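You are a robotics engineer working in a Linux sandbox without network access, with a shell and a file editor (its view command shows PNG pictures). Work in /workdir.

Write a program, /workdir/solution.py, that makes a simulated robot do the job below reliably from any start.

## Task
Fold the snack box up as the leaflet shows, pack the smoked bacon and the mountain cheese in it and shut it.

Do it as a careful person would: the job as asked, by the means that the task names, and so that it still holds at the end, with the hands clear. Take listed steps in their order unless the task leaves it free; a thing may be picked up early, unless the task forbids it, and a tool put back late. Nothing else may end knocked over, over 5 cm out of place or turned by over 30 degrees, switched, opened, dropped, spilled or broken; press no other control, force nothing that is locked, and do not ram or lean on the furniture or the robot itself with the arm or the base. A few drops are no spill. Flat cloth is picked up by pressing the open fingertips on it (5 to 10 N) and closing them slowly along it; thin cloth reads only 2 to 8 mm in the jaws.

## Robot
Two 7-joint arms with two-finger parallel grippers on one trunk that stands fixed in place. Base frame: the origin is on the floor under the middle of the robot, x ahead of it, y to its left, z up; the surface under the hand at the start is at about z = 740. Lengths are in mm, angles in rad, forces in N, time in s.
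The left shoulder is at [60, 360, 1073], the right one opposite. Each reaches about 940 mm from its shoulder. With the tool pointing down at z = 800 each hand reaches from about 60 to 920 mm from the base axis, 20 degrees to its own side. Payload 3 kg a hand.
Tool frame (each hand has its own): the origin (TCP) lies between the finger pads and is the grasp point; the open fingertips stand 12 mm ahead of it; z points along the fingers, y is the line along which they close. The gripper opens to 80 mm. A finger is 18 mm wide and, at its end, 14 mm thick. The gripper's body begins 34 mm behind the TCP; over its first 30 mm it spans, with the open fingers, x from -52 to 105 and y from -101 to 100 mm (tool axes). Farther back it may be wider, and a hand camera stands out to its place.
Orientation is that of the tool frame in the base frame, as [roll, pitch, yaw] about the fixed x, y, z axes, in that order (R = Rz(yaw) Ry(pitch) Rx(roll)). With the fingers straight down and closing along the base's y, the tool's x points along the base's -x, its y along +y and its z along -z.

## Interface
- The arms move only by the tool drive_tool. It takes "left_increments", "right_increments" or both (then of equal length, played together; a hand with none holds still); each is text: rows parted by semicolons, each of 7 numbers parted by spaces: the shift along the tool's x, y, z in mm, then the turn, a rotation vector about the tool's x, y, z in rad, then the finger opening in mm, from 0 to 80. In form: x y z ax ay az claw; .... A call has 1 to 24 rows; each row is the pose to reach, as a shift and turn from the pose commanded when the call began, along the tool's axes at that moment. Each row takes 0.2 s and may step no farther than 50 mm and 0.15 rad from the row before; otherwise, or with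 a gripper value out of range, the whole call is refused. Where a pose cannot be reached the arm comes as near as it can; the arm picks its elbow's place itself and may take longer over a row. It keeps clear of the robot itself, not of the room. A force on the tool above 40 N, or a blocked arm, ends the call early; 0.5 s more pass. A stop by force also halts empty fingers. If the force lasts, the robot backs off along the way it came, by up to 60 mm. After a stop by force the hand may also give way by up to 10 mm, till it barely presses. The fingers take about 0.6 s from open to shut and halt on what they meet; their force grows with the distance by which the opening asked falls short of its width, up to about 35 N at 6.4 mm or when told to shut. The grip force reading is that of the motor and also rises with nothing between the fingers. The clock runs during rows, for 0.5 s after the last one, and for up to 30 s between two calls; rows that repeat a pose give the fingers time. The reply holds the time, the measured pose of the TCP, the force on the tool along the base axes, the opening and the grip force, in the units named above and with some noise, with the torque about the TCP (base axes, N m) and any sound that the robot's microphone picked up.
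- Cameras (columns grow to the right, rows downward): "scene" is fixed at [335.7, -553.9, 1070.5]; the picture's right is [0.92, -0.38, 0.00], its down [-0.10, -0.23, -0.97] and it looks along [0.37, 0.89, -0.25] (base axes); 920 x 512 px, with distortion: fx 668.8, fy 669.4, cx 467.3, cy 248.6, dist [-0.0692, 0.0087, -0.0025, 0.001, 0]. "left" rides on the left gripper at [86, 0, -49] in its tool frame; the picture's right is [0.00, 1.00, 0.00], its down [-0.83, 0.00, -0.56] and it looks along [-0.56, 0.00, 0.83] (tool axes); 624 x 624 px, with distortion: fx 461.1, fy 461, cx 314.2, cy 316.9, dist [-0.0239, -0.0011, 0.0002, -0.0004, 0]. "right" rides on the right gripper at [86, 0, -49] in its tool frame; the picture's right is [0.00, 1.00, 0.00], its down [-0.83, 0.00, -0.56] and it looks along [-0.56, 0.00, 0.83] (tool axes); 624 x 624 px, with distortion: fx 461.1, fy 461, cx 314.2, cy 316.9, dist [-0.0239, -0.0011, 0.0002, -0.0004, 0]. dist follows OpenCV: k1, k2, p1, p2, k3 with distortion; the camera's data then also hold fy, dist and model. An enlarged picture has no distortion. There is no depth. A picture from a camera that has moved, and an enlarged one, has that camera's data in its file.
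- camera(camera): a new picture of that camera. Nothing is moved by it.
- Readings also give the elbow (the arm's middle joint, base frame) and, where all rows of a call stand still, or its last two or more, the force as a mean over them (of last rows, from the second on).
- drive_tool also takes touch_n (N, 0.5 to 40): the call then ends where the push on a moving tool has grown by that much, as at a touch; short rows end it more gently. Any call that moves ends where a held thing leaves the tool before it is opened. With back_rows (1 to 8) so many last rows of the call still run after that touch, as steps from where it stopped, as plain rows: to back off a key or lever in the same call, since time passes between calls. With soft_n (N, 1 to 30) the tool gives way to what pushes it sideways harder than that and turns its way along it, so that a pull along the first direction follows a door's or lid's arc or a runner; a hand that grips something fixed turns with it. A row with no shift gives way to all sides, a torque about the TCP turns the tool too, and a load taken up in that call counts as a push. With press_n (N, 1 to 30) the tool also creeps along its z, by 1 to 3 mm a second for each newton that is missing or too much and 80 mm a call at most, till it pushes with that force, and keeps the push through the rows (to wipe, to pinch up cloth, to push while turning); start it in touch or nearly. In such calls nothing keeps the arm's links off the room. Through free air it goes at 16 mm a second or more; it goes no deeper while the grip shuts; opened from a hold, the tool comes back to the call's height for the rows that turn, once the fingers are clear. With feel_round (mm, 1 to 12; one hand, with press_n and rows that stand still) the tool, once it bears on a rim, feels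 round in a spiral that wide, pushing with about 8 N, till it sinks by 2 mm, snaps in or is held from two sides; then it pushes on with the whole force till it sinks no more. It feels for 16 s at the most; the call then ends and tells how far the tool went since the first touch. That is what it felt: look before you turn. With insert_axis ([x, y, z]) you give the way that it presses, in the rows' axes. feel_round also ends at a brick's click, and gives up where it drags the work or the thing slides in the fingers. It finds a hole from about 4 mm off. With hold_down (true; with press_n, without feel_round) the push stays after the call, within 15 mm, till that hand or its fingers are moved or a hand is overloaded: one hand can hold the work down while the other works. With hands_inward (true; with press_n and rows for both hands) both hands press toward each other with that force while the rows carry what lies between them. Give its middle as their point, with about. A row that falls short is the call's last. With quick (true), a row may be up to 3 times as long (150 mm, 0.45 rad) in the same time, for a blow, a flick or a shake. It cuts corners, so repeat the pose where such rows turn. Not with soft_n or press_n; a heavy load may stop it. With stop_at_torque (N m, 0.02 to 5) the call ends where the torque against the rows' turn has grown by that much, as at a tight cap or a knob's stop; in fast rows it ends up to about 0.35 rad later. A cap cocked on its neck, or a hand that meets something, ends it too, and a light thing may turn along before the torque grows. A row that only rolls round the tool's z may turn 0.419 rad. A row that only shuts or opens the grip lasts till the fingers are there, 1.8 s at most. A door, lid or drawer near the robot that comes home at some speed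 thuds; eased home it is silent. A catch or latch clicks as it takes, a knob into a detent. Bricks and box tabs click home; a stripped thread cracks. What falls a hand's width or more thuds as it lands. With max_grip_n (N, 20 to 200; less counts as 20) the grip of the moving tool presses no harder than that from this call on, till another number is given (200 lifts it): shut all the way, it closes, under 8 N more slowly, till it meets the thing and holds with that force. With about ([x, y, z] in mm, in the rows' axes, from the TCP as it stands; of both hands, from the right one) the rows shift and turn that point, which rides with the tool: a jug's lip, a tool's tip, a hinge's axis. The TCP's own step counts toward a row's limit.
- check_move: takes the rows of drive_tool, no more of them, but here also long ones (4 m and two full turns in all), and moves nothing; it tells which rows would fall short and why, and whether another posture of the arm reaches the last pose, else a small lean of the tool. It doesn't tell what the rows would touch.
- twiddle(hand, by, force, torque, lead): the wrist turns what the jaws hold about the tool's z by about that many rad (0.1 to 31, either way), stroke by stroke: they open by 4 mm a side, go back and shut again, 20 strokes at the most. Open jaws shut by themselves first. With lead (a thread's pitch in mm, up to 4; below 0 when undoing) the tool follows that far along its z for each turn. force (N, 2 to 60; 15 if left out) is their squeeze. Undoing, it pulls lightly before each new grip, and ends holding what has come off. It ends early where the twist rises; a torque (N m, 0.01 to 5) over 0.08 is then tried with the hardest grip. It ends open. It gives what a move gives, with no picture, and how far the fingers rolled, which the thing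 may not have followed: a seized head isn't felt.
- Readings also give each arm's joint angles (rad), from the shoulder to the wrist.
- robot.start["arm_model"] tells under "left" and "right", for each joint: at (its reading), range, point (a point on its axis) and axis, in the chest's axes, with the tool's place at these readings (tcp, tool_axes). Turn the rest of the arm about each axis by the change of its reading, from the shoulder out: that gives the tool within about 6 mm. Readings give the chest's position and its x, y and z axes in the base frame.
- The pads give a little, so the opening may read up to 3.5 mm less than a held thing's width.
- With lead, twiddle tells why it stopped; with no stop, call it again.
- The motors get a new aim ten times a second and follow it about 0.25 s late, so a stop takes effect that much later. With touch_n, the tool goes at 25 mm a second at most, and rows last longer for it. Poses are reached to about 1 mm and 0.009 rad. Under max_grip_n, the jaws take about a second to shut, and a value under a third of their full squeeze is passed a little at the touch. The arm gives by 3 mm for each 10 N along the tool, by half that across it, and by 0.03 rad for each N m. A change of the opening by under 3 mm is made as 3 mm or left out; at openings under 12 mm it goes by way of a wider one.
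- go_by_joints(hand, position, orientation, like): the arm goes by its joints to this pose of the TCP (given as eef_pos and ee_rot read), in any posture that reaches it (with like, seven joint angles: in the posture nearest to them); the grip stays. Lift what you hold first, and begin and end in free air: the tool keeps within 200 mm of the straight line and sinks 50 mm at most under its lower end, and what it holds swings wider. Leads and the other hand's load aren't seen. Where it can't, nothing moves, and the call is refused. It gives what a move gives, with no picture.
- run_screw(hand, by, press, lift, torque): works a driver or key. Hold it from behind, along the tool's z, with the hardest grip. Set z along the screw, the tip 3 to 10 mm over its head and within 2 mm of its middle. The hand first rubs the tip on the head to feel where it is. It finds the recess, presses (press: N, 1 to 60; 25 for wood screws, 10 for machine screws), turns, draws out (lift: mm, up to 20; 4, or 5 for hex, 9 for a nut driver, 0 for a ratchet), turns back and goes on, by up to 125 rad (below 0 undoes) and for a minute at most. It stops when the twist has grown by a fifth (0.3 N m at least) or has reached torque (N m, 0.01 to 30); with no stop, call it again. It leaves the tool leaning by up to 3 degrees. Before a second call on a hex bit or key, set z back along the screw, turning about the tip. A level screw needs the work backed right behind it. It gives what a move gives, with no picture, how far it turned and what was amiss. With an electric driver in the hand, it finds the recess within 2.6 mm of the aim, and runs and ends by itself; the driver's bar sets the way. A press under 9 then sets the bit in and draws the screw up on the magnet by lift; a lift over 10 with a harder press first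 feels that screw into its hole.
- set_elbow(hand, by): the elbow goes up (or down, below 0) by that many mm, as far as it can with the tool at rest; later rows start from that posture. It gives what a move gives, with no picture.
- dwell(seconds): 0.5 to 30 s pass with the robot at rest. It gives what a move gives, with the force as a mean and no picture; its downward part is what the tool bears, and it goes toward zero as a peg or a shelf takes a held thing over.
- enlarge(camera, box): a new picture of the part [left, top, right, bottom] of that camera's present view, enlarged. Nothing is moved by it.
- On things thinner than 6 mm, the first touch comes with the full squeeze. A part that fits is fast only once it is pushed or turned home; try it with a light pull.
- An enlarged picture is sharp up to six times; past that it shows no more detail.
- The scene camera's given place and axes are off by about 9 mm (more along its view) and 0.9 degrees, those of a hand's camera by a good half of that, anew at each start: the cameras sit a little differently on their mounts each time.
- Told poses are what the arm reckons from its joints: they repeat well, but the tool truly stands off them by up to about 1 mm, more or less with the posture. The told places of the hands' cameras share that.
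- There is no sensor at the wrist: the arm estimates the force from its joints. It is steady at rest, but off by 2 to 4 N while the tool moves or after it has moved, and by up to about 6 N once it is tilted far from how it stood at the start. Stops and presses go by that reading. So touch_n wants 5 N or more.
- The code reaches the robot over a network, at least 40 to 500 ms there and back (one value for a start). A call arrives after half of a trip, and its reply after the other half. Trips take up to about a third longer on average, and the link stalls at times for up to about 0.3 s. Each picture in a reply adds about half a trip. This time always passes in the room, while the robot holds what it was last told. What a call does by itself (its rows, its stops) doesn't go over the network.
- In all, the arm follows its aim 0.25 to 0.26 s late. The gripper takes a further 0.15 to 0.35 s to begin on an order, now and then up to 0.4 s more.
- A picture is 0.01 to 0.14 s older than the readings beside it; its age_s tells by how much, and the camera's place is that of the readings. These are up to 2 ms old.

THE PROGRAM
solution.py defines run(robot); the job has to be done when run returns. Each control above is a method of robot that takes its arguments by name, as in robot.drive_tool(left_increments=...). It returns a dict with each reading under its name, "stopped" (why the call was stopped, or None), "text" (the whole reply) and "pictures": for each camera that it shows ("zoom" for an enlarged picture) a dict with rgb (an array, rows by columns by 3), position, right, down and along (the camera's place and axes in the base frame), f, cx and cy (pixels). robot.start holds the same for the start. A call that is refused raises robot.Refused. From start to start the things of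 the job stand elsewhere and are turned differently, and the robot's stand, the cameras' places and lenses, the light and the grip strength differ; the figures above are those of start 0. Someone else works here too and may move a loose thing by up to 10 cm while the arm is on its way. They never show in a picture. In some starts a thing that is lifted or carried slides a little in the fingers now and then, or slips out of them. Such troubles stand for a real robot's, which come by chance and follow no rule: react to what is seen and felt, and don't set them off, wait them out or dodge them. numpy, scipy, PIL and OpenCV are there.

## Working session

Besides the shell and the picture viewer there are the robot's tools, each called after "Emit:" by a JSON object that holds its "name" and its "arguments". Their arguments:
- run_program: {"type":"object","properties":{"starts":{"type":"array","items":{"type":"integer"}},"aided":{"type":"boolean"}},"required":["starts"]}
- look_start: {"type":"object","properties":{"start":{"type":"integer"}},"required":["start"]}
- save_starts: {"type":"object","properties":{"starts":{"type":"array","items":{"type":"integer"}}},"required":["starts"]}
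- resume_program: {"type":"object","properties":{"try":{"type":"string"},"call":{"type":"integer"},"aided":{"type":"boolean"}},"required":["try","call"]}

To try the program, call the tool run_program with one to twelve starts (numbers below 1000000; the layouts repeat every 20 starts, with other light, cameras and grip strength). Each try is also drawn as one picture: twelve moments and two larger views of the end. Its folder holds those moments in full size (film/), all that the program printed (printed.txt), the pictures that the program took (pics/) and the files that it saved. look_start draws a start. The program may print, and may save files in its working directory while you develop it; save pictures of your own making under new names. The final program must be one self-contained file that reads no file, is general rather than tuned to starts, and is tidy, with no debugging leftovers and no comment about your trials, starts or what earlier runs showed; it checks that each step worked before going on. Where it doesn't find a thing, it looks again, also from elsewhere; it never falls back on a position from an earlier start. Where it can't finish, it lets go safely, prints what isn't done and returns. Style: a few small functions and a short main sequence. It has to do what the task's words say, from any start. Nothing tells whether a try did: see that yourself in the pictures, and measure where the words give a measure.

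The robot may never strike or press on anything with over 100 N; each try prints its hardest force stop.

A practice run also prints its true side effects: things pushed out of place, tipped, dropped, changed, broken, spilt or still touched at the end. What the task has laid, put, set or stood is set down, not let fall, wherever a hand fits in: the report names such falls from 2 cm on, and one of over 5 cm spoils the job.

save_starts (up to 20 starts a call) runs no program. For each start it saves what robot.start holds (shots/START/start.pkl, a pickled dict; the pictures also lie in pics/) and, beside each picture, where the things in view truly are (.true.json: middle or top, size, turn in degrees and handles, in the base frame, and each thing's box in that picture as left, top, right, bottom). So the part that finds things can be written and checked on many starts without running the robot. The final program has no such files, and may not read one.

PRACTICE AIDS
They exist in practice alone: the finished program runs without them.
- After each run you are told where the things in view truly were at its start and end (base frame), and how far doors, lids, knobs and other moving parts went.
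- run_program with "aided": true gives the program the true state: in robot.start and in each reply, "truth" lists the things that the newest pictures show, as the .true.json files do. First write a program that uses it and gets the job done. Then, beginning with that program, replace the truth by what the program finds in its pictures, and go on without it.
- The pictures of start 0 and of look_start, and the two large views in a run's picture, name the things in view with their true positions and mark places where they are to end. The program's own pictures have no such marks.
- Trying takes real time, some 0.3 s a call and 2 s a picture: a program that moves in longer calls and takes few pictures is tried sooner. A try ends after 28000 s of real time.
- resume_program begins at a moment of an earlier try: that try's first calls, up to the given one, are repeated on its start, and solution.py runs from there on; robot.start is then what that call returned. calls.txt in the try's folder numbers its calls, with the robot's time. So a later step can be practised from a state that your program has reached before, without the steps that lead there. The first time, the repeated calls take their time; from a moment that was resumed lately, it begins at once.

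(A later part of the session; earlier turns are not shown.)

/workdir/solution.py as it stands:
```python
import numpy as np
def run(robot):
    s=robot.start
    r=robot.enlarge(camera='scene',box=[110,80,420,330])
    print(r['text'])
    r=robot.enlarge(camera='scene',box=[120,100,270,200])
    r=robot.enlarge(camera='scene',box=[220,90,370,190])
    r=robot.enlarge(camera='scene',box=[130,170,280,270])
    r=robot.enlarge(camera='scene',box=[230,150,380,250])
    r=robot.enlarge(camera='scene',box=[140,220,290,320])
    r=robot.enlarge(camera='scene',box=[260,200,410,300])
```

```bash
cd /workdir; ls -R runs/002_start17; cat runs/002_start17/calls.txt; python3 -c "
import cv2,glob
for f in sorted(glob.glob('runs/002_start17/pics/*.png')): print(f,cv2.imread(f).shape)"
```

```text
runs/002_start17:
calls.txt
film
film.png
pics
printed.txt
solution.py

runs/002_start17/film:
00_0s.png
01_0s.png
02_0s.png
03_0s.png
04_0s.png
05_0s.png
06_1s.png
07_1s.png
08_1s.png
09_1s.png
10_1s.png
11_1s.png

runs/002_start17/pics:
000_left.json
000_left.png
000_right.json
000_right.png
000_scene.json
000_scene.png
001_zoom.json
001_zoom.png
002_zoom.json
002_zoom.png
003_zoom.json
003_zoom.png
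004_zoom.json
004_zoom.png
005_zoom.json
005_zoom.png
006_zoom.json
006_zoom.png
007_zoom.json
007_zoom.png
1 0.1 s enlarge
2 0.2 s enlarge
3 0.4 s enlarge
4 0.6 s enlarge
5 0.7 s enlarge
6 0.8 s enlarge
7 1.0 s enlarge
runs/002_start17/pics/000_left.png (624, 624, 3)
runs/002_start17/pics/000_right.png (624, 624, 3)
runs/002_start17/pics/000_scene.png (512, 920, 3)
runs/002_start17/pics/001_zoom.png (511, 920, 3)
runs/002_start17/pics/002_zoom.png (511, 920, 3)
runs/002_start17/pics/003_zoom.png (511, 920, 3)
runs/002_start17/pics/004_zoom.png (511, 920, 3)
runs/002_start17/pics/005_zoom.png (511, 920, 3)
runs/002_start17/pics/006_zoom.png (511, 920, 3)
runs/002_start17/pics/007_zoom.png (511, 920, 3)
```

```bash
cd /workdir; python3 -c "
import cv2,glob,numpy as np
I=[cv2.imread(f'runs/002_start17/pics/00{i}_zoom.png') for i in range(2,8)]
cv2.imwrite('view/leaf.png',np.vstack([np.hstack(I[2*r:2*r+2]) for r in range(3)]))"
```

```text
(no output)
```

View /workdir/view/leaf.png

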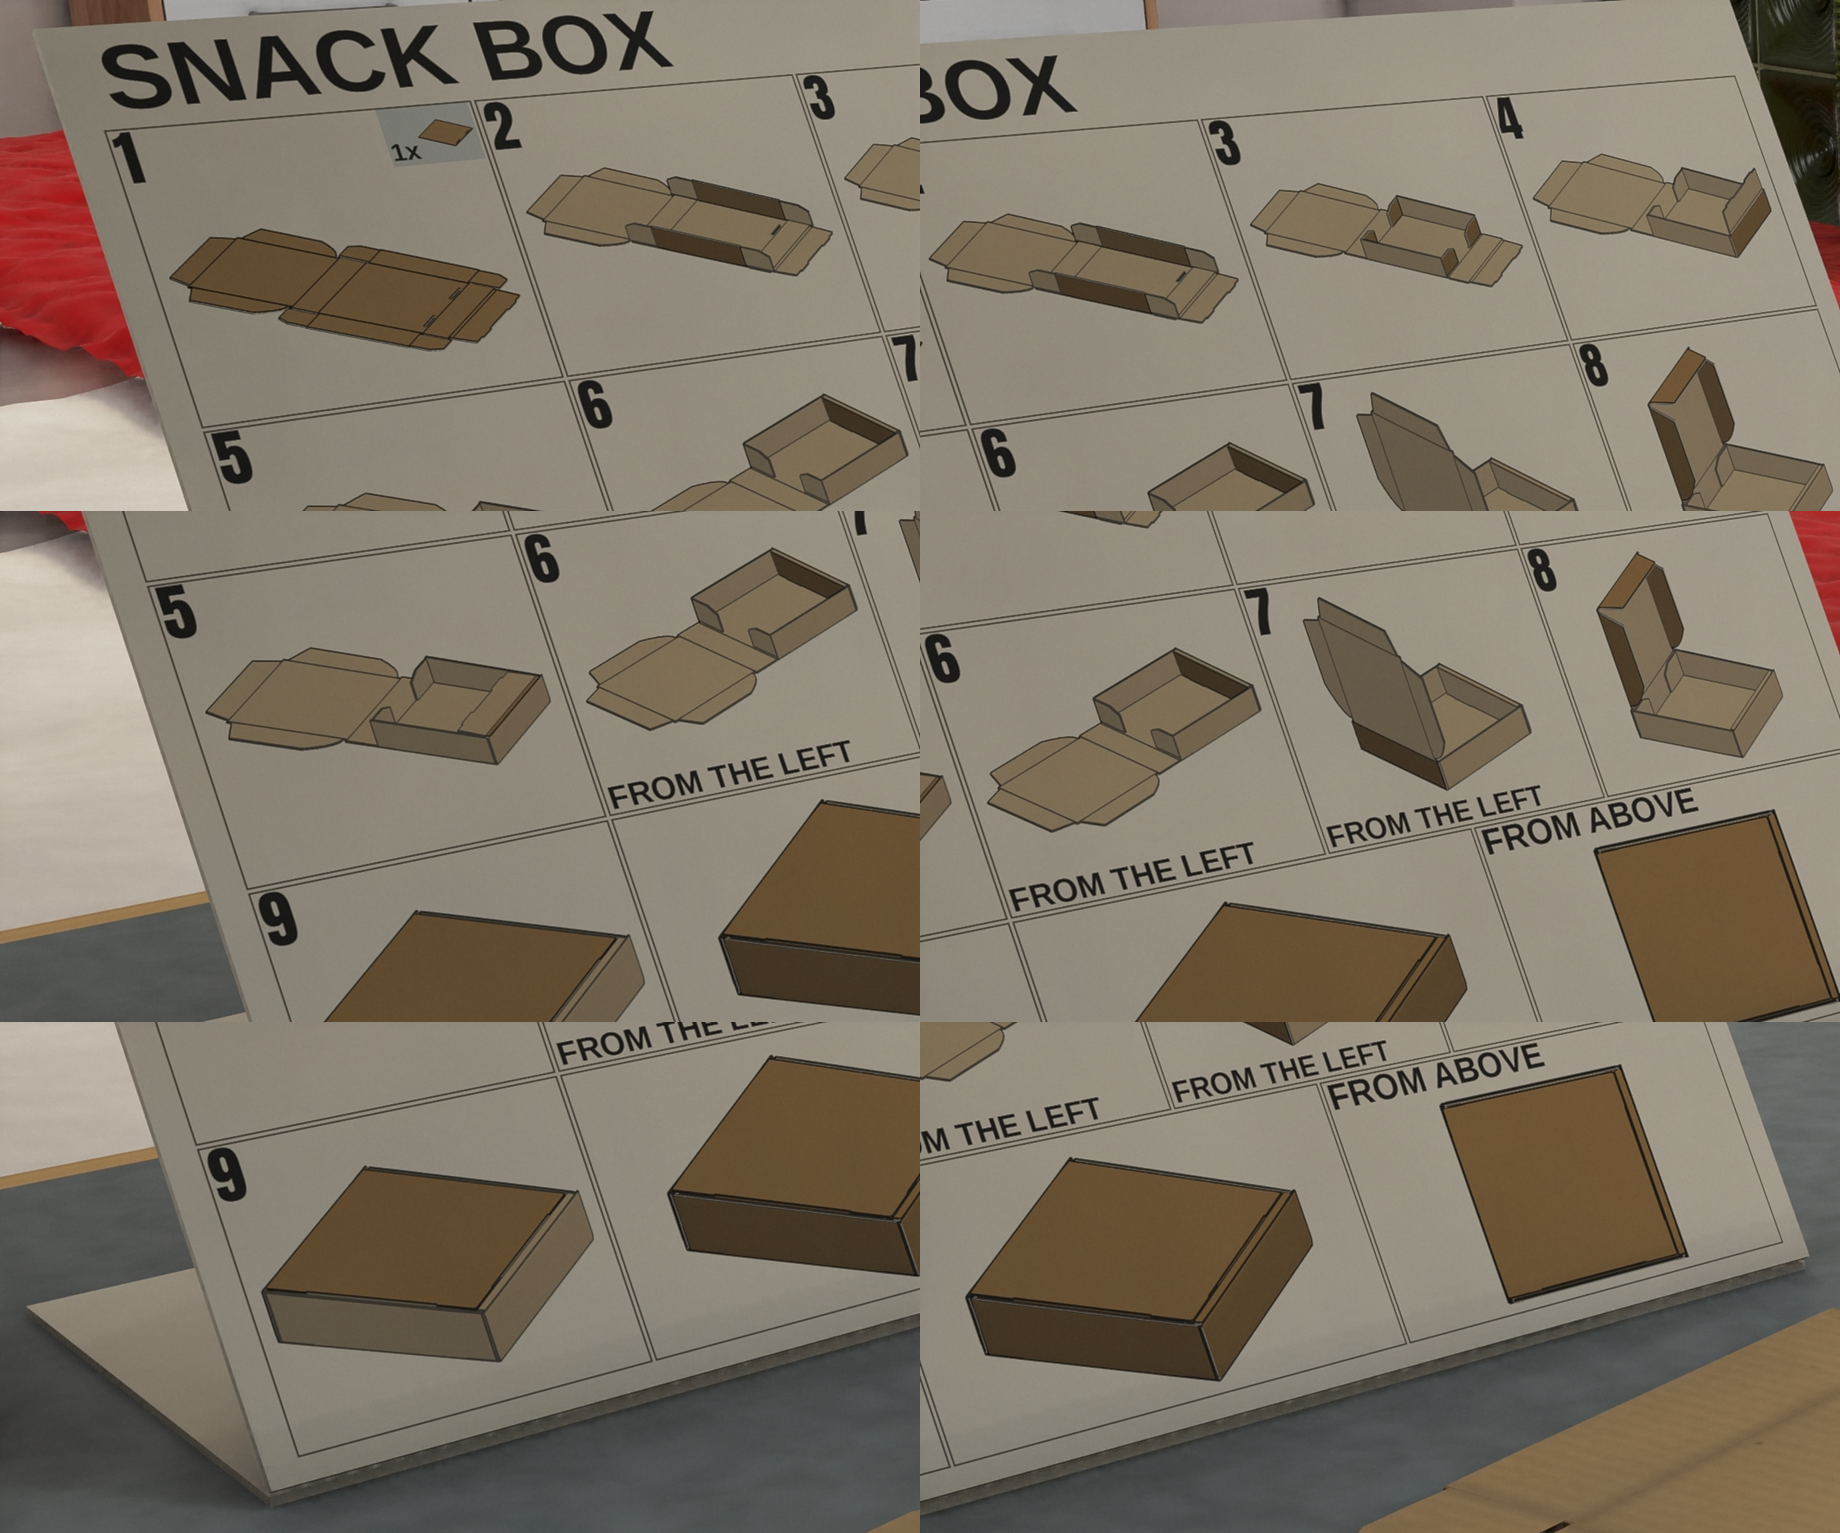

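View /workdir/runs/002_start17/film.png

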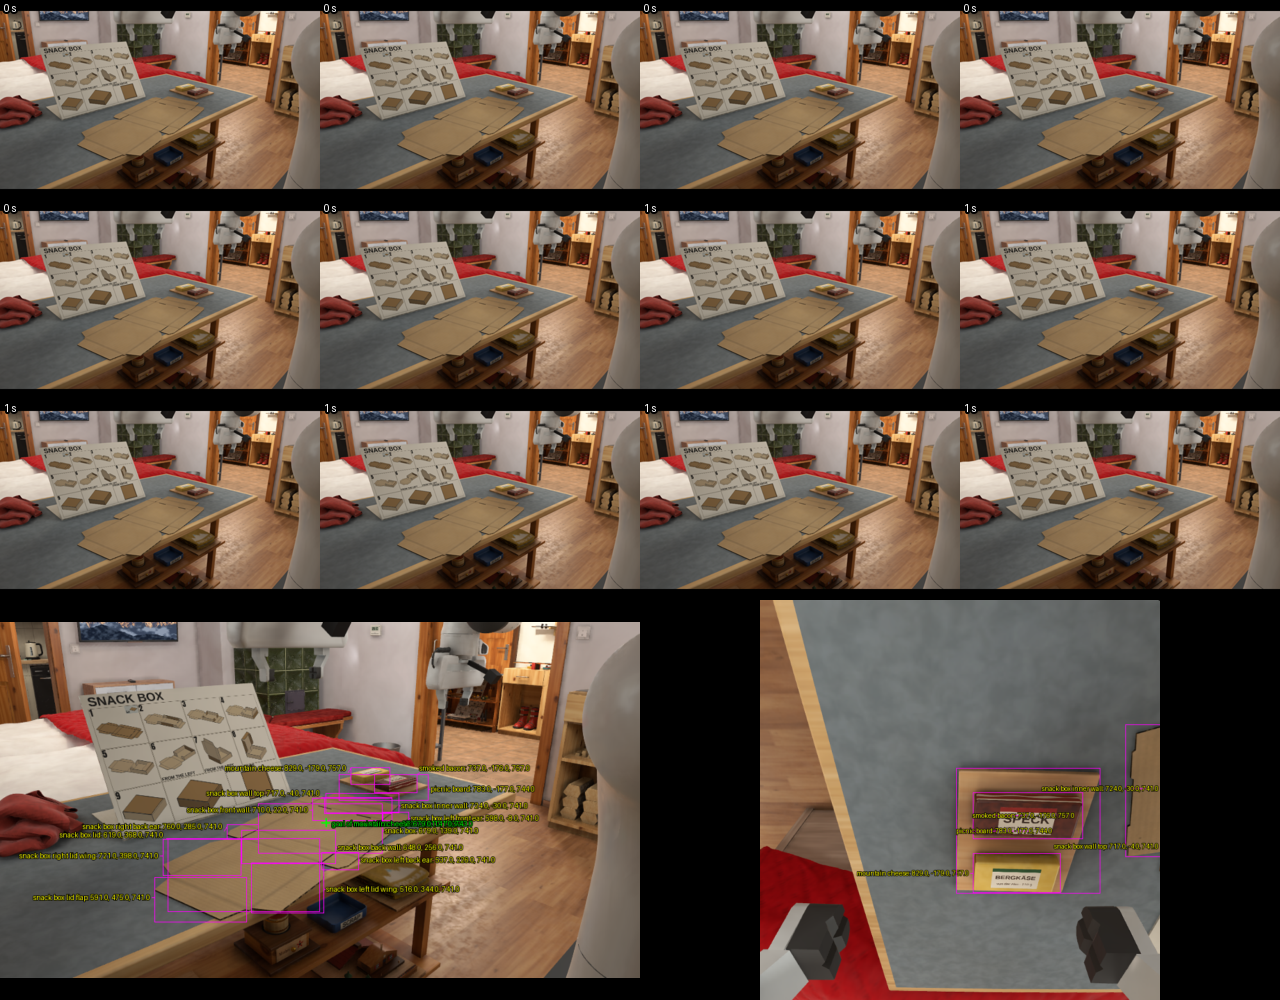

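```bash
cd /workdir; cat > geo.py <<'E'
import json,glob,pickle,numpy as np,collections
np.set_printoptions(precision=1,suppress=True)
A=collections.defaultdict(list)
for i in range(20):
    T={}
    for c in ['scene','left','right']:
        for t in json.load(open(f'shots/{i}/pics/000_{c}.true.json'))['things']: T[t['name']]=t
    b=T['snack box']; c=np.array(b['centre'])
    far=[T[n] for n in ['snack box lid','snack box back wall'] if n in T][0]; near=[T[n] for n in ['snack box inner wall','snack box front wall'] if n in T][0]
    d=np.array(far['centre'])-near['centre']; y=np.arctan2(d[1],d[0])-np.pi/2
    R=np.array([[np.cos(y),-np.sin(y),0],[np.sin(y),np.cos(y),0],[0,0,1]])
    for n,t in T.items():
        if 'pivot' in t:
            A[n].append(np.r_[(np.array(t['centre'])-c)@R,(np.array(t['pivot'])-c)@R,np.array(t['axis'])@R,(np.array(t.get('handles',[c])[0])-c)@R])
        if n=='snack box inside': A[n].append((np.array(t['top'])-c)@R)
    if 'leaflet' in T: print(i,T['leaflet'])
for n,a in A.items(): print(n,len(a),np.mean(a,0),np.std(a,0).max().round(1))
E
python3 geo.py
python3 - <<'E'
import cv2,numpy as np,pickle
def top(p,x0,x1,y0,y1,s,z=743):
    xs=np.arange(x1,x0,-s); ys=np.arange(y1,y0,-s)
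    Y,X=np.meshgrid(ys,xs); P=np.stack([X,Y,np.full_like(X,z,dtype=float)],-1)-p['position']
    R=np.array([p['right'],p['down'],p['along']]); Q=P@R.T
    a=Q[...,0]/Q[...,2]; b=Q[...,1]/Q[...,2]; k=p['dist']; r=a*a+b*b; g=1+k[0]*r+k[1]*r*r
    u=p['f']*(a*g)+p['cx']; v=p['fy']*(b*g)+p['cy']; u[(Q[...,2]<10)|(r>2)]=-1
    return cv2.remap(p['rgb'][...,::-1],u.astype('f4'),v.astype('f4'),1)
ims=[]
for i in range(20):
    s=pickle.load(open(f'shots/{i}/start.pkl','rb'))['pictures']
    o=None
    for c in ['scene','right','left']:
        t=top(s[c],250,1150,-650,850,4.)
        o=t if o is None else np.where(t.sum(-1,keepdims=True)>0,t,o)
    o=np.ascontiguousarray(o);cv2.putText(o,str(i),(5,20),0,.7,(0,255,0),2); ims.append(o)
cv2.imwrite('view/tops.png',np.vstack([np.hstack(ims[r*4:r*4+4]) for r in range(5)]))
E
```

```text
8 {'name': 'leaflet', 'centre': [784.0, 251.0, 873.0], 'size': [420.0, 193.0, 265.0], 'yaw': -93.0, 'tilt': 0, 'foot_top_z': [740.0, 1005.0], 'box': [512, 281, 635, 486]}
12 {'name': 'leaflet', 'centre': [832.0, 0.0, 873.0], 'size': [420.0, 193.0, 265.0], 'yaw': -80.0, 'tilt': 0, 'foot_top_z': [740.0, 1005.0], 'box': [396, 296, 635, 638]}Traceback (most recent call last):
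  File "/workdir/geo.py", line 9, in <module>
    far=[T[n] for n in ['snack box lid','snack box back wall'] if n in T][0]; near=[T[n] for n in ['snack box inner wall','snack box front wall'] if n in T][0]
                                                                                   ~~~~~~~~~~~~~~~~~~~~~~~~~~~~~~~~~~~~~~~~~~~~~~~~~~~~~~~~~~~~~~~~~~~~~~~~~^^^
IndexError: list index out of range
```

View /workdir/view/tops.png

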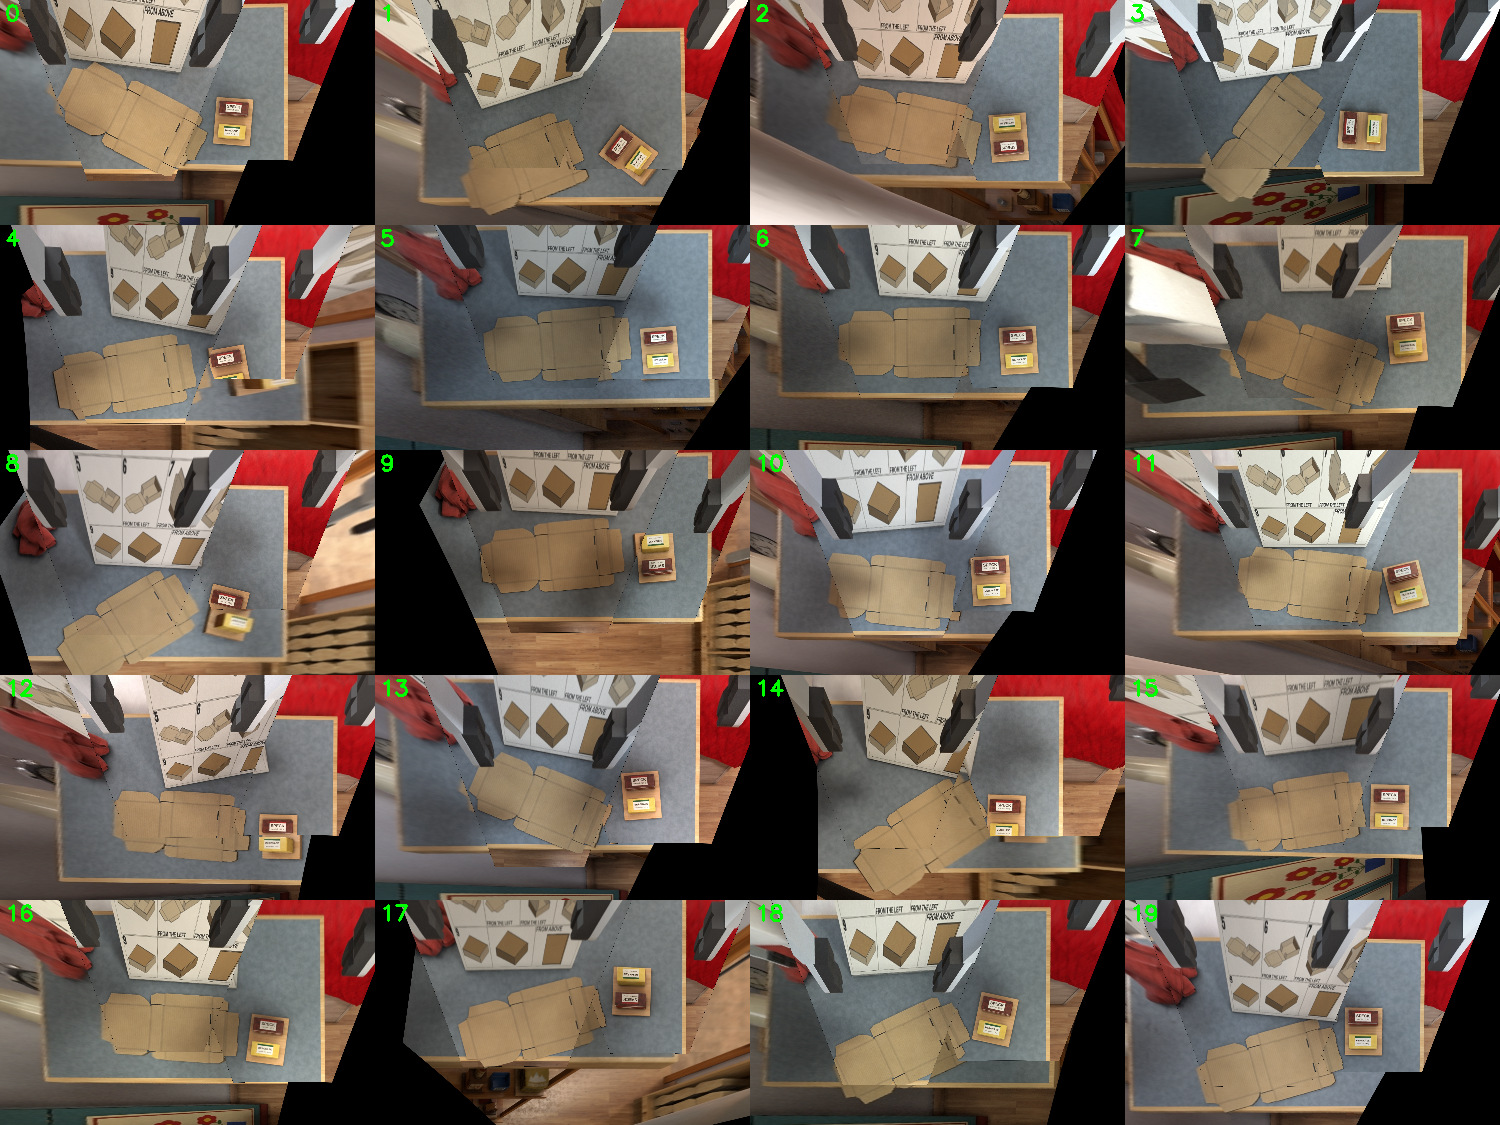

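```bash
cd /workdir; cat > geo.py <<'E'
import json,glob,pickle,numpy as np,collections
np.set_printoptions(precision=1,suppress=True,linewidth=200)
A=collections.defaultdict(list)
for i in range(20):
    T={}
    for c in ['scene','left','right']:
        for t in json.load(open(f'shots/{i}/pics/000_{c}.true.json'))['things']: T[t['name']]=t
    b=T['snack box']; c=np.array(b['centre'])
    try: far=[T[n] for n in ['snack box lid','snack box back wall'] if n in T][0]; near=[T[n] for n in ['snack box inner wall','snack box front wall'] if n in T][0]
    except: continue
    d=np.array(far['centre'])-near['centre']; y=np.arctan2(d[1],d[0])-np.pi/2
    R=np.array([[np.cos(y),-np.sin(y),0],[np.sin(y),np.cos(y),0],[0,0,1]])
    for n,t in T.items():
        if 'pivot' in t:
            A[n].append(np.r_[(np.array(t['centre'])-c)@R,(np.array(t['pivot'])-c)@R,np.array(t['axis'])@R,(np.array(t.get('handles',[c])[0])-c)@R])
        if n=='snack box inside': A[n].append((np.array(t['top'])-c)@R)
for n,a in A.items(): print(n,len(a),np.mean(a,0),np.std(a,0).max().round(1))
E
python3 geo.py; python3 -c "import mujoco" ; python3 -c "import matplotlib; print(matplotlib.__version__)"; python3 -c "import numba"; which gcc g++ cc; pip list 2>/dev/null
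```

```text
snack box inside 19 [0.  1.7 2. ] 0.5
snack box left side 17 [-115.8   -0.1    0.   -91.5    0.     0.    -0.     1.     0.     0.     0.     0. ] 0.5
snack box left back ear 19 [-115.5  120.1    0.  -116.4   93.1    0.     1.     0.     0.  -105.9  140.7    0. ] 0.5
snack box left front ear 13 [-115.7 -122.4    0.  -116.4  -93.2    0.    -1.    -0.     0.  -105.7 -145.2    0. ] 0.6
snack box back wall 19 [ -0.1 120.8   0.   -0.   96.5   0.    1.    0.    0.    0.    0.    0. ] 0.5
snack box front wall 18 [  -0.1 -120.7    0.    -0.1  -96.6    0.    -1.    -0.     0.     0.     0.     0. ] 0.5
snack box left lid wing 16 [-105.9  239.4    0.   -87.1  236.4    0.    -0.     1.     0.  -119.2  250.3    0. ] 0.6
snack box wall top 14 [  -0.  -148.2    0.    -0.1 -144.6    0.    -1.    -0.     0.     0.     0.     0. ] 0.4
snack box inner wall 14 [  -0.  -175.1    0.     0.1 -151.5    0.    -1.    -0.     0.     0.1 -190.6    0. ] 0.5
snack box lid 18 [ -0.1 236.3   0.   -0.1 144.5   0.    1.    0.    0.    0.    0.    0. ] 0.5
snack box right side 16 [115.6   0.    0.   91.4   0.    0.    0.   -1.    0.    0.    0.    0. ] 0.5
snack box right back ear 19 [115.3 120.1   0.  116.1  93.1   0.    1.    0.    0.  111.2 140.9   0. ] 0.5
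snack box right front ear 6 [ 115.6 -122.4    0.   116.2  -93.2    0.    -1.    -0.     0.   111.3 -145.1    0. ] 0.5
snack box right lid wing 12 [105.7 239.5   0.   86.8 236.5   0.    0.   -1.    0.  118.8 250.5   0. ] 0.5
snack box lid flap 5 [ -0.3 347.3   0.   -0.2 327.5   0.    1.   -0.    0.   -0.3 359.6   0. ] 0.7Traceback (most recent call last):
  File "<string>", line 1, in <module>
    import matplotlib; print(matplotlib.__version__)
    ^^^^^^^^^^^^^^^^^
ModuleNotFoundError: No module named 'matplotlib'
Traceback (most recent call last):
  File "<string>", line 1, in <module>
    import numba
ModuleNotFoundError: No module named 'numba'
which: no gcc in (/usr/local/sbin:/usr/local/bin:/usr/sbin:/usr/bin:/sbin:/bin)
which: no g++ in (/usr/local/sbin:/usr/local/bin:/usr/sbin:/usr/bin:/sbin:/bin)
which: no cc in (/usr/local/sbin:/usr/local/bin:/usr/sbin:/usr/bin:/sbin:/bin)
```

```bash
cd /workdir; python3 -c "import mujoco; print(mujoco.__version__)"
mkdir -p dev; cat > dev/lib.py <<'E'
import numpy as np, cv2
from scipy.spatial.transform import Rotation as Rot, Slerp
np.set_printoptions(precision=1, suppress=True, linewidth=200)
A = np.array
def unit(v): v=A(v,float); return v/np.linalg.norm(v)
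def rot(axis,deg): return Rot.from_rotvec(unit(axis)*np.radians(deg)).as_matrix()
def pose(p,R):
    T=np.eye(4); T[:3,:3]=R; T[:3,3]=p; return T
def axes(z,y):
    z=unit(z); y=A(y,float); y=unit(y-z*(y@z)); return np.c_[np.cross(y,z),y,z]
def inv(T): return np.linalg.inv(T)
def at(T,p): return A(p,float)@T[:3,:3].T+T[:3,3]
def between(T0,T1,s):
    w=Rot.from_matrix(T0[:3,:3].T@T1[:3,:3]).as_rotvec()
    return pose(T0[:3,3]*(1-s)+T1[:3,3]*s, T0[:3,:3]@Rot.from_rotvec(w*s).as_matrix())
def gap(T0,T1):
    return np.linalg.norm(T0[:3,3]-T1[:3,3]), Rot.from_matrix(T0[:3,:3].T@T1[:3,:3]).magnitude()
class Rig:
    def __init__(s,robot):
        s.robot=robot; s.r=robot.start; s.cmd={}; s.grip={}
        for h in ('left','right'): s.cmd[h]=s.meas(h); s.grip[h]=min(80.,max(0.,s.r[h+'_grip_width']))
    def meas(s,h): return pose(s.r[h+'_eef_pos'],Rot.from_euler('xyz',s.r[h+'_ee_rot']).as_matrix())
    def force(s,h): return A(s.r[h+'_contact_force'])
    def sync(s,h): s.cmd[h]=s.meas(h)
    def rows(s,h,way,step,turn):
        out=[]; T=s.cmd[h]; g=s.grip[h]
        for w in way:
            T1,g1=w if isinstance(w,tuple) else (w,g)
            if T1 is None: T1=T
            d,a=gap(T,T1); n=max(1,int(np.ceil(max(d/step,a/turn)-1e-6)))
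            out+=[(between(T,T1,(k+1)/n),g+(g1-g)*(k+1)/n) for k in range(n)]
            T,g=T1,g1
        return out
    def move(s,step=40,turn=.14,verbose=True,**kw):
        R={h:s.rows(h,kw.pop(h),step,turn) for h in ('left','right') if h in kw}
        n=max(map(len,R.values()))
        for r in R.values(): r+=[r[-1]]*(n-len(r))
        for k in range(0,n,24):
            args={}
            for h,r in R.items():
                Ti=inv(s.cmd[h]); t=[]
                for T,g in r[k:k+24]:
                    D=Ti@T; t.append(' '.join('%.4f'%v for v in [*D[:3,3],*Rot.from_matrix(D[:3,:3]).as_rotvec(),g]))
                args[h+'_increments']='; '.join(t)
            s.r=s.robot.drive_tool(**args,**kw)
            for h,r in R.items(): s.cmd[h],s.grip[h]=r[k:k+24][-1]
            if verbose:
                for h in R:
                    d,a=gap(s.cmd[h],s.meas(h))
                    print('  t%.1f %s err'%(s.r['t'],h[0]),s.meas(h)[:3,3]-s.cmd[h][:3,3],'%.3f F'%a,s.force(h),'w',s.r[h+'_grip_width'],'stop:' ,s.r['stopped'])
            if s.r['stopped']:
                for h in R: s.sync(h)
                return False
        return True
def truth(r): return {t['name'].replace('snack box ',''):t for t in r.get('truth',[])}
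def box_from_truth(T):
    b=T['snack box']; y=np.radians(b['yaw'])
    return pose([b['centre'][0],b['centre'][1],740],rot([0,0,1],b['yaw']))
def angles(r): return {n:t['now'] for n,t in truth(r).items() if 'now' in t}
E
cat > dev/e1.py <<'E'
def run(robot):
    g=Rig(robot); B=box_from_truth(truth(robot.start))
    print(B)
    def view(p,yaw=0,d=330):
        R=rot([0,0,1],yaw)@axes([0,0,-1],[0,1,0])@rot([0,1,0],34.2)
        return pose(A(p)+[0,0,d]-R@[86,0,-49],R)
    g.move(left=[view(at(B,[0,-50,0]),0,260)])
    print(g.r['text']); print(g.r.keys(), g.r['pictures'].keys())
    r=robot.camera(camera='left'); print(r['truth'])
    g.move(left=[view(at(B,[0,220,0]),0,260)])
    r=robot.camera(camera='left')
    # look at the right fingers with the left camera
    Rr=axes([0,0,-1],[1,0,0])
    g.move(right=[(pose([520,-20,900],Rr),0)])
    R=rot([0,0,1],-90)@axes([0,0,-1],[0,1,0])@rot([0,1,0],-40)
    g.move(left=[pose([520,120,930],R)])
    r=robot.camera(camera='left'); r=robot.enlarge(camera='left',box=[200,200,424,424])
    g.move(right=[(None,40)]);r=robot.camera(camera='left')
    g.move(right=[(pose([520,-20,900],axes([0,0,-1],[0,1,0])),0)])
    r=robot.camera(camera='left'); r=robot.enlarge(camera='left',box=[200,200,424,424])
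E
cat dev/lib.py dev/e1.py > solution.py
```

```text
3.10.0
```

Emit:
{"name": "run_program", "arguments": {"starts": [6], "aided": true}}

```text
start 6: the program ran to its end; ended at 23 s after 13 calls; force stops 0; side effects: none; picture: runs/003_start6/film.png
truly, at the start (base frame, mm): snack box middle [680.0, 127.0, 741.0], turned 0.0 degrees; smoked bacon middle [702.0, -226.0, 757.0], turned -87.0 degrees; snack box inside top [680.0, 129.0, 743.0], turned 0.0 degrees; mountain cheese middle [610.0, -231.0, 757.0], turned -87.0 degrees; snack box left back ear middle [564.0, 247.0, 741.0], turned to 0.0 degrees (shut 90.0, open 0.0); snack box left side middle [565.0, 127.0, 741.0], turned to 0.0 degrees (shut 90.0, open 0.0); snack box back wall middle [680.0, 248.0, 741.0], turned to -0.0 degrees (shut 90.0, open 0.0); snack box left lid wing middle [573.0, 366.0, 741.0], turned to 0.0 degrees (shut 90.0, open 0.0); picnic board middle [656.0, -228.0, 744.0], turned -87.0 degrees; snack box lid middle [679.0, 364.0, 741.0], turned to 0.0 degrees (shut 90.0, open 0.0); snack box left front ear middle [566.0, 4.0, 741.0], turned to -0.0 degrees (shut 90.0, open 0.0); snack box inner wall middle [682.0, -48.0, 741.0], turned to 0.0 degrees (shut 90.0, open 0.0); snack box right back ear middle [795.0, 248.0, 741.0], turned to 0.0 degrees (shut 90.0, open 0.0); snack box front wall middle [681.0, 7.0, 741.0], turned to -0.0 degrees (shut 90.0, open 0.0); snack box wall top middle [681.0, -21.0, 741.0], turned to -0.0 degrees (shut 90.0, open 0.0); snack box right side middle [796.0, 128.0, 741.0], turned to 0.0 degrees (shut 90.0, open 0.0)
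truly, at the end (base frame, mm): snack box middle [680.0, 127.0, 741.0], turned 0.0 degrees; smoked bacon middle [702.0, -226.0, 757.0], turned -87.0 degrees; snack box inside top [680.0, 129.0, 743.0], turned 0.0 degrees; mountain cheese middle [610.0, -231.0, 757.0], turned -87.0 degrees; snack box left front ear middle [566.0, 4.0, 741.0], turned to -0.0 degrees (shut 90.0, open 0.0); snack box left side middle [565.0, 127.0, 741.0], turned to 0.0 degrees (shut 90.0, open 0.0); snack box left back ear middle [564.0, 247.0, 741.0], turned to 0.0 degrees (shut 90.0, open 0.0); snack box wall top middle [681.0, -21.0, 741.0], turned to -0.0 degrees (shut 90.0, open 0.0); snack box front wall middle [681.0, 7.0, 741.0], turned to -0.0 degrees (shut 90.0, open 0.0); snack box inner wall middle [682.0, -48.0, 741.0], turned to 0.0 degrees (shut 90.0, open 0.0); snack box back wall middle [680.0, 248.0, 741.0], turned to -0.0 degrees (shut 90.0, open 0.0); picnic board middle [656.0, -228.0, 744.0], turned -87.0 degrees; snack box left lid wing middle [573.0, 366.0, 741.0], turned to 0.0 degrees (shut 90.0, open 0.0); snack box right front ear middle [797.0, 6.0, 741.0], turned to -0.0 degrees (shut 90.0, open 0.0); snack box lid middle [679.0, 364.0, 741.0], turned to 0.0 degrees (shut 90.0, open 0.0); snack box right side middle [796.0, 128.0, 741.0], turned to 0.0 degrees (shut 90.0, open 0.0)
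truly, parts that move: snack box left back ear turns from 90 (shut) to 0 (open) degrees: 0 at the start, 0 to 0 on the way, 0 at the end; snack box left side turns from 90 (shut) to 0 (open) degrees: 0 at the start, 0 to 0 on the way, 0 at the end; snack box back wall turns from 90 (shut) to 0 (open) degrees: -0 at the start, -0 to -0 on the way, -0 at the end; snack box left lid wing turns from 90 (shut) to 0 (open) degrees: 0 at the start, 0 to 0 on the way, 0 at the end; snack box lid turns from 90 (shut) to 0 (open) degrees: 0 at the start, 0 to 0 on the way, 0 at the end; snack box left front ear turns from 90 (shut) to 0 (open) degrees: -0 at the start, -0 to -0 on the way, -0 at the end; snack box inner wall turns from 90 (shut) to 0 (open) degrees: 0 at the start, 0 to 0 on the way, 0 at the end; snack box right back ear turns from 90 (shut) to 0 (open) degrees: 0 at the start, 0 to 0 on the way, 0 at the end
 'shut_open': [90.0, 0.0]}, {'name': 'snack box right side', 'centre': [796.0, 128.0, 741.0], 'moves': 'turns', 'axis': [0.01, -1.0, 0.0], 'pivot': [772.0, 128.0, 741.0], 'now': 0.0, 'shut_open': [90.0, 0.0]}, {'name': 'snack box wall top', 'centre': [681.0, -21.0, 741.0], 'moves': 'turns', 'axis': [-1.0, -0.01, 0.0], 'pivot': [681.0, -17.0, 741.0], 'now': -0.0, 'shut_open': [90.0, 0.0]}, {'name': 'snack box right front ear', 'centre': [797.0, 6.0, 741.0], 'handles': [[793.0, -17.0, 741.0]], 'moves': 'turns', 'axis': [-1.0, -0.01, 0.0], 'pivot': [797.0, 35.0, 741.0], 'now': -0.0, 'shut_open': [90.0, 0.0]}, {'name': 'snack box left side', 'centre': [565.0, 127.0, 741.0], 'moves': 'turns', 'axis': [-0.01, 1.0, 0.0], 'pivot': [589.0, 127.0, 741.0], 'now': 0.0, 'shut_open': [90.0, 0.0]}, {'name': 'snack box inner wall', 'centre': [682.0, -48.0, 741.0], 'handles':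 [[682.0, -63.0, 741.0]], 'moves': 'turns', 'axis': [-1.0, -0.01, 0.0], 'pivot': [681.0, -24.0, 741.0], 'now': 0.0, 'shut_open': [90.0, 0.0]}, {'name': 'snack box back wall', 'centre': [680.0, 248.0, 741.0], 'moves': 'turns', 'axis': [1.0, 0.01, 0.0], 'pivot': [680.0, 224.0, 741.0], 'now': -0.0, 'shut_open': [90.0, 0.0]}, {'name': 'snack box left front ear', 'centre': [566.0, 4.0, 741.0], 'handles': [[576.0, -19.0, 741.0]], 'moves': 'turns', 'axis': [-1.0, -0.01, 0.0], 'pivot': [565.0, 33.0, 741.0], 'now': -0.0, 'shut_open': [90.0, 0.0]}, {'name': 'snack box right back ear', 'centre': [795.0, 248.0, 741.0], 'handles': [[791.0, 269.0, 741.0]], 'moves': 'turns', 'axis': [1.0, 0.01, 0.0], 'pivot': [796.0, 221.0, 741.0], 'now': 0.0, 'shut_open': [90.0, 0.0]}, {'name': 'leaflet', 'centre': [950.0, 117.0, 873.0], 'size': [420.0, 193.0, 265.0], 'yaw': -94.0, 'tilt': 0, 'foot_top_z': [740.0, 1005.0]}, {'name': 'snack box left back ear', 'centre': [564.0, 247.0, 741.0], 'handles': [[574.0, 267.0, 741.0]], 'moves': 'turns', 'axis': [1.0, 0.01, 0.0], 'pivot': [564.0, 220.0, 741.0], 'now': 0.0, 'shut_open': [90.0, 0.0]}, {'name': 'picnic board', 'centre': [656.0, -228.0, 744.0], 'size': [150.0, 190.0, 8.0], 'yaw': -87.0, 'tilt': 0, 'foot_top_z': [740.0, 748.0]}]
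  t6.4 l err [-21.2  17.4  11.4] 0.068 F [ 2.4 -1.7 -1.1] w 80.1 stop: None
  t10.6 r err [ 0.1 -0.1  0.4] 0.005 F [0.4 2.8 1.4] w 0.0 stop: None
  t15.1 l err [-21.9  18.1  -2.1] 0.069 F [ 1.7 -0.7 -0.3] w 80.1 stop: None
  t18.0 r err [0.1 0.  0.2] 0.003 F [0.3 2.6 1.1] w 40.0 stop: None
  t21.9 r err [0.4 0.4 0.2] 0.005 F [0.6 2.6 2.4] w 0.0 stop: None
```

```bash
cd /workdir; head -c 1500 runs/003_start6/printed.txt; ls runs/003_start6/pics | tr '\n' ' '; cat > mont.py <<'E'
import sys,cv2,numpy as np
def mont(files,cols,w,out):
    I=[cv2.imread(f) for f in files]; h=max(int(i.shape[0]*w/i.shape[1]) for i in I); O=[]
    for f,i in zip(files,I):
        o=np.zeros((h,w,3),'u1'); r=cv2.resize(i,(w,int(i.shape[0]*w/i.shape[1])),interpolation=cv2.INTER_AREA); o[:r.shape[0]]=r
        cv2.putText(o,f.split('/')[-1][:-4],(4,16),0,.55,(0,255,0),2); O.append(o)
    while len(O)%cols: O.append(np.zeros_like(O[0]))
    cv2.imwrite(out,np.vstack([np.hstack(O[k:k+cols]) for k in range(0,len(O),cols)]))
if __name__=='__main__': mont(sys.argv[3:],int(sys.argv[1]),int(sys.argv[2]),'/workdir/view/m.png')
E
python3 mont.py 3 560 $(ls runs/003_start6/pics/*.png | grep -v 000_ | head -9)
```

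```text
[[  1.   0.   0. 680.]
 [  0.   1.   0. 127.]
 [  0.   0.   1. 740.]
 [  0.   0.   0.   1.]]
  t2.6 l err [-21.3  17.2  11.9] 0.068 F [ 0.9 -1.2 -0.9] w 80.1 stop: None
t: 2.6
left_eef_pos: [702.3, 94.2, 923.0]
left_ee_rot: [3.138, -0.529, -3.141]
left_contact_force: [0.9, -1.2, -0.9]
left_torque: [0.0, 0.1, -0.17]
left_grip_width: 80.1
left_grip_force: 0.1
left_joint angles: [0.283, 1.185, 0.166, 0.536, 0.037, 1.922, 0.389]
left_elbow: [367.1, 255.9, 1117.0]
left hand out of reach, approached as far as the arm can: row 7 (row 7: the arm is stretched; short by 29.0 mm and 0.07 rad)
right_eef_pos: [592.4, -236.7, 1047.0]
right_ee_rot: [-3.142, 0.0, 3.14]
right_contact_force: [0.1, -0.5, 1.4]
right_torque: [0.01, -0.14, 0.21]
right_grip_width: 80.1
right_grip_force: 0.2
right_joint angles: [0.15, 0.021, 0.079, 2.107, -0.002, 1.014, 0.23]
right_elbow: [146.8, -340.1, 1387.1]
left joints allow a turn about the tool's z of: [4.014, -1.745]
chest position: [-0.1, -0.1, 1073.0]
chest axes: [[1.0, 0.0, 0.0], [0.0, 1.0, 0.0], [0.0, 0.0, 1.0]]
dict_keys(['stopped', 'text', 't', 'left_eef_pos', 'left_ee_rot', 'left_contact_force', 'left_torque', 'left_grip_width', 'left_grip_force', 'left_joint angles', 'left_elbow', 'left hand out of reach, approached as far as the arm can', 'right_eef_pos', 'right_ee_rot', 'right_contact_force', 'right_torque', 'right_grip_width', 'right_grip_force', 'right_joint angles', 'right_elbow', "left joints allow a turn about the tool's z of", 'chest position000_left.json 000_left.png 000_right.json 000_right.png 000_scene.json 000_scene.png 002_left.json 002_left.png 005_left.json 005_left.png 009_left.json 009_left.png 010_zoom.json 010_zoom.png 012_left.json 012_left.png 015_left.json 015_left.png 016_zoom.json 016_zoom.png 
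```

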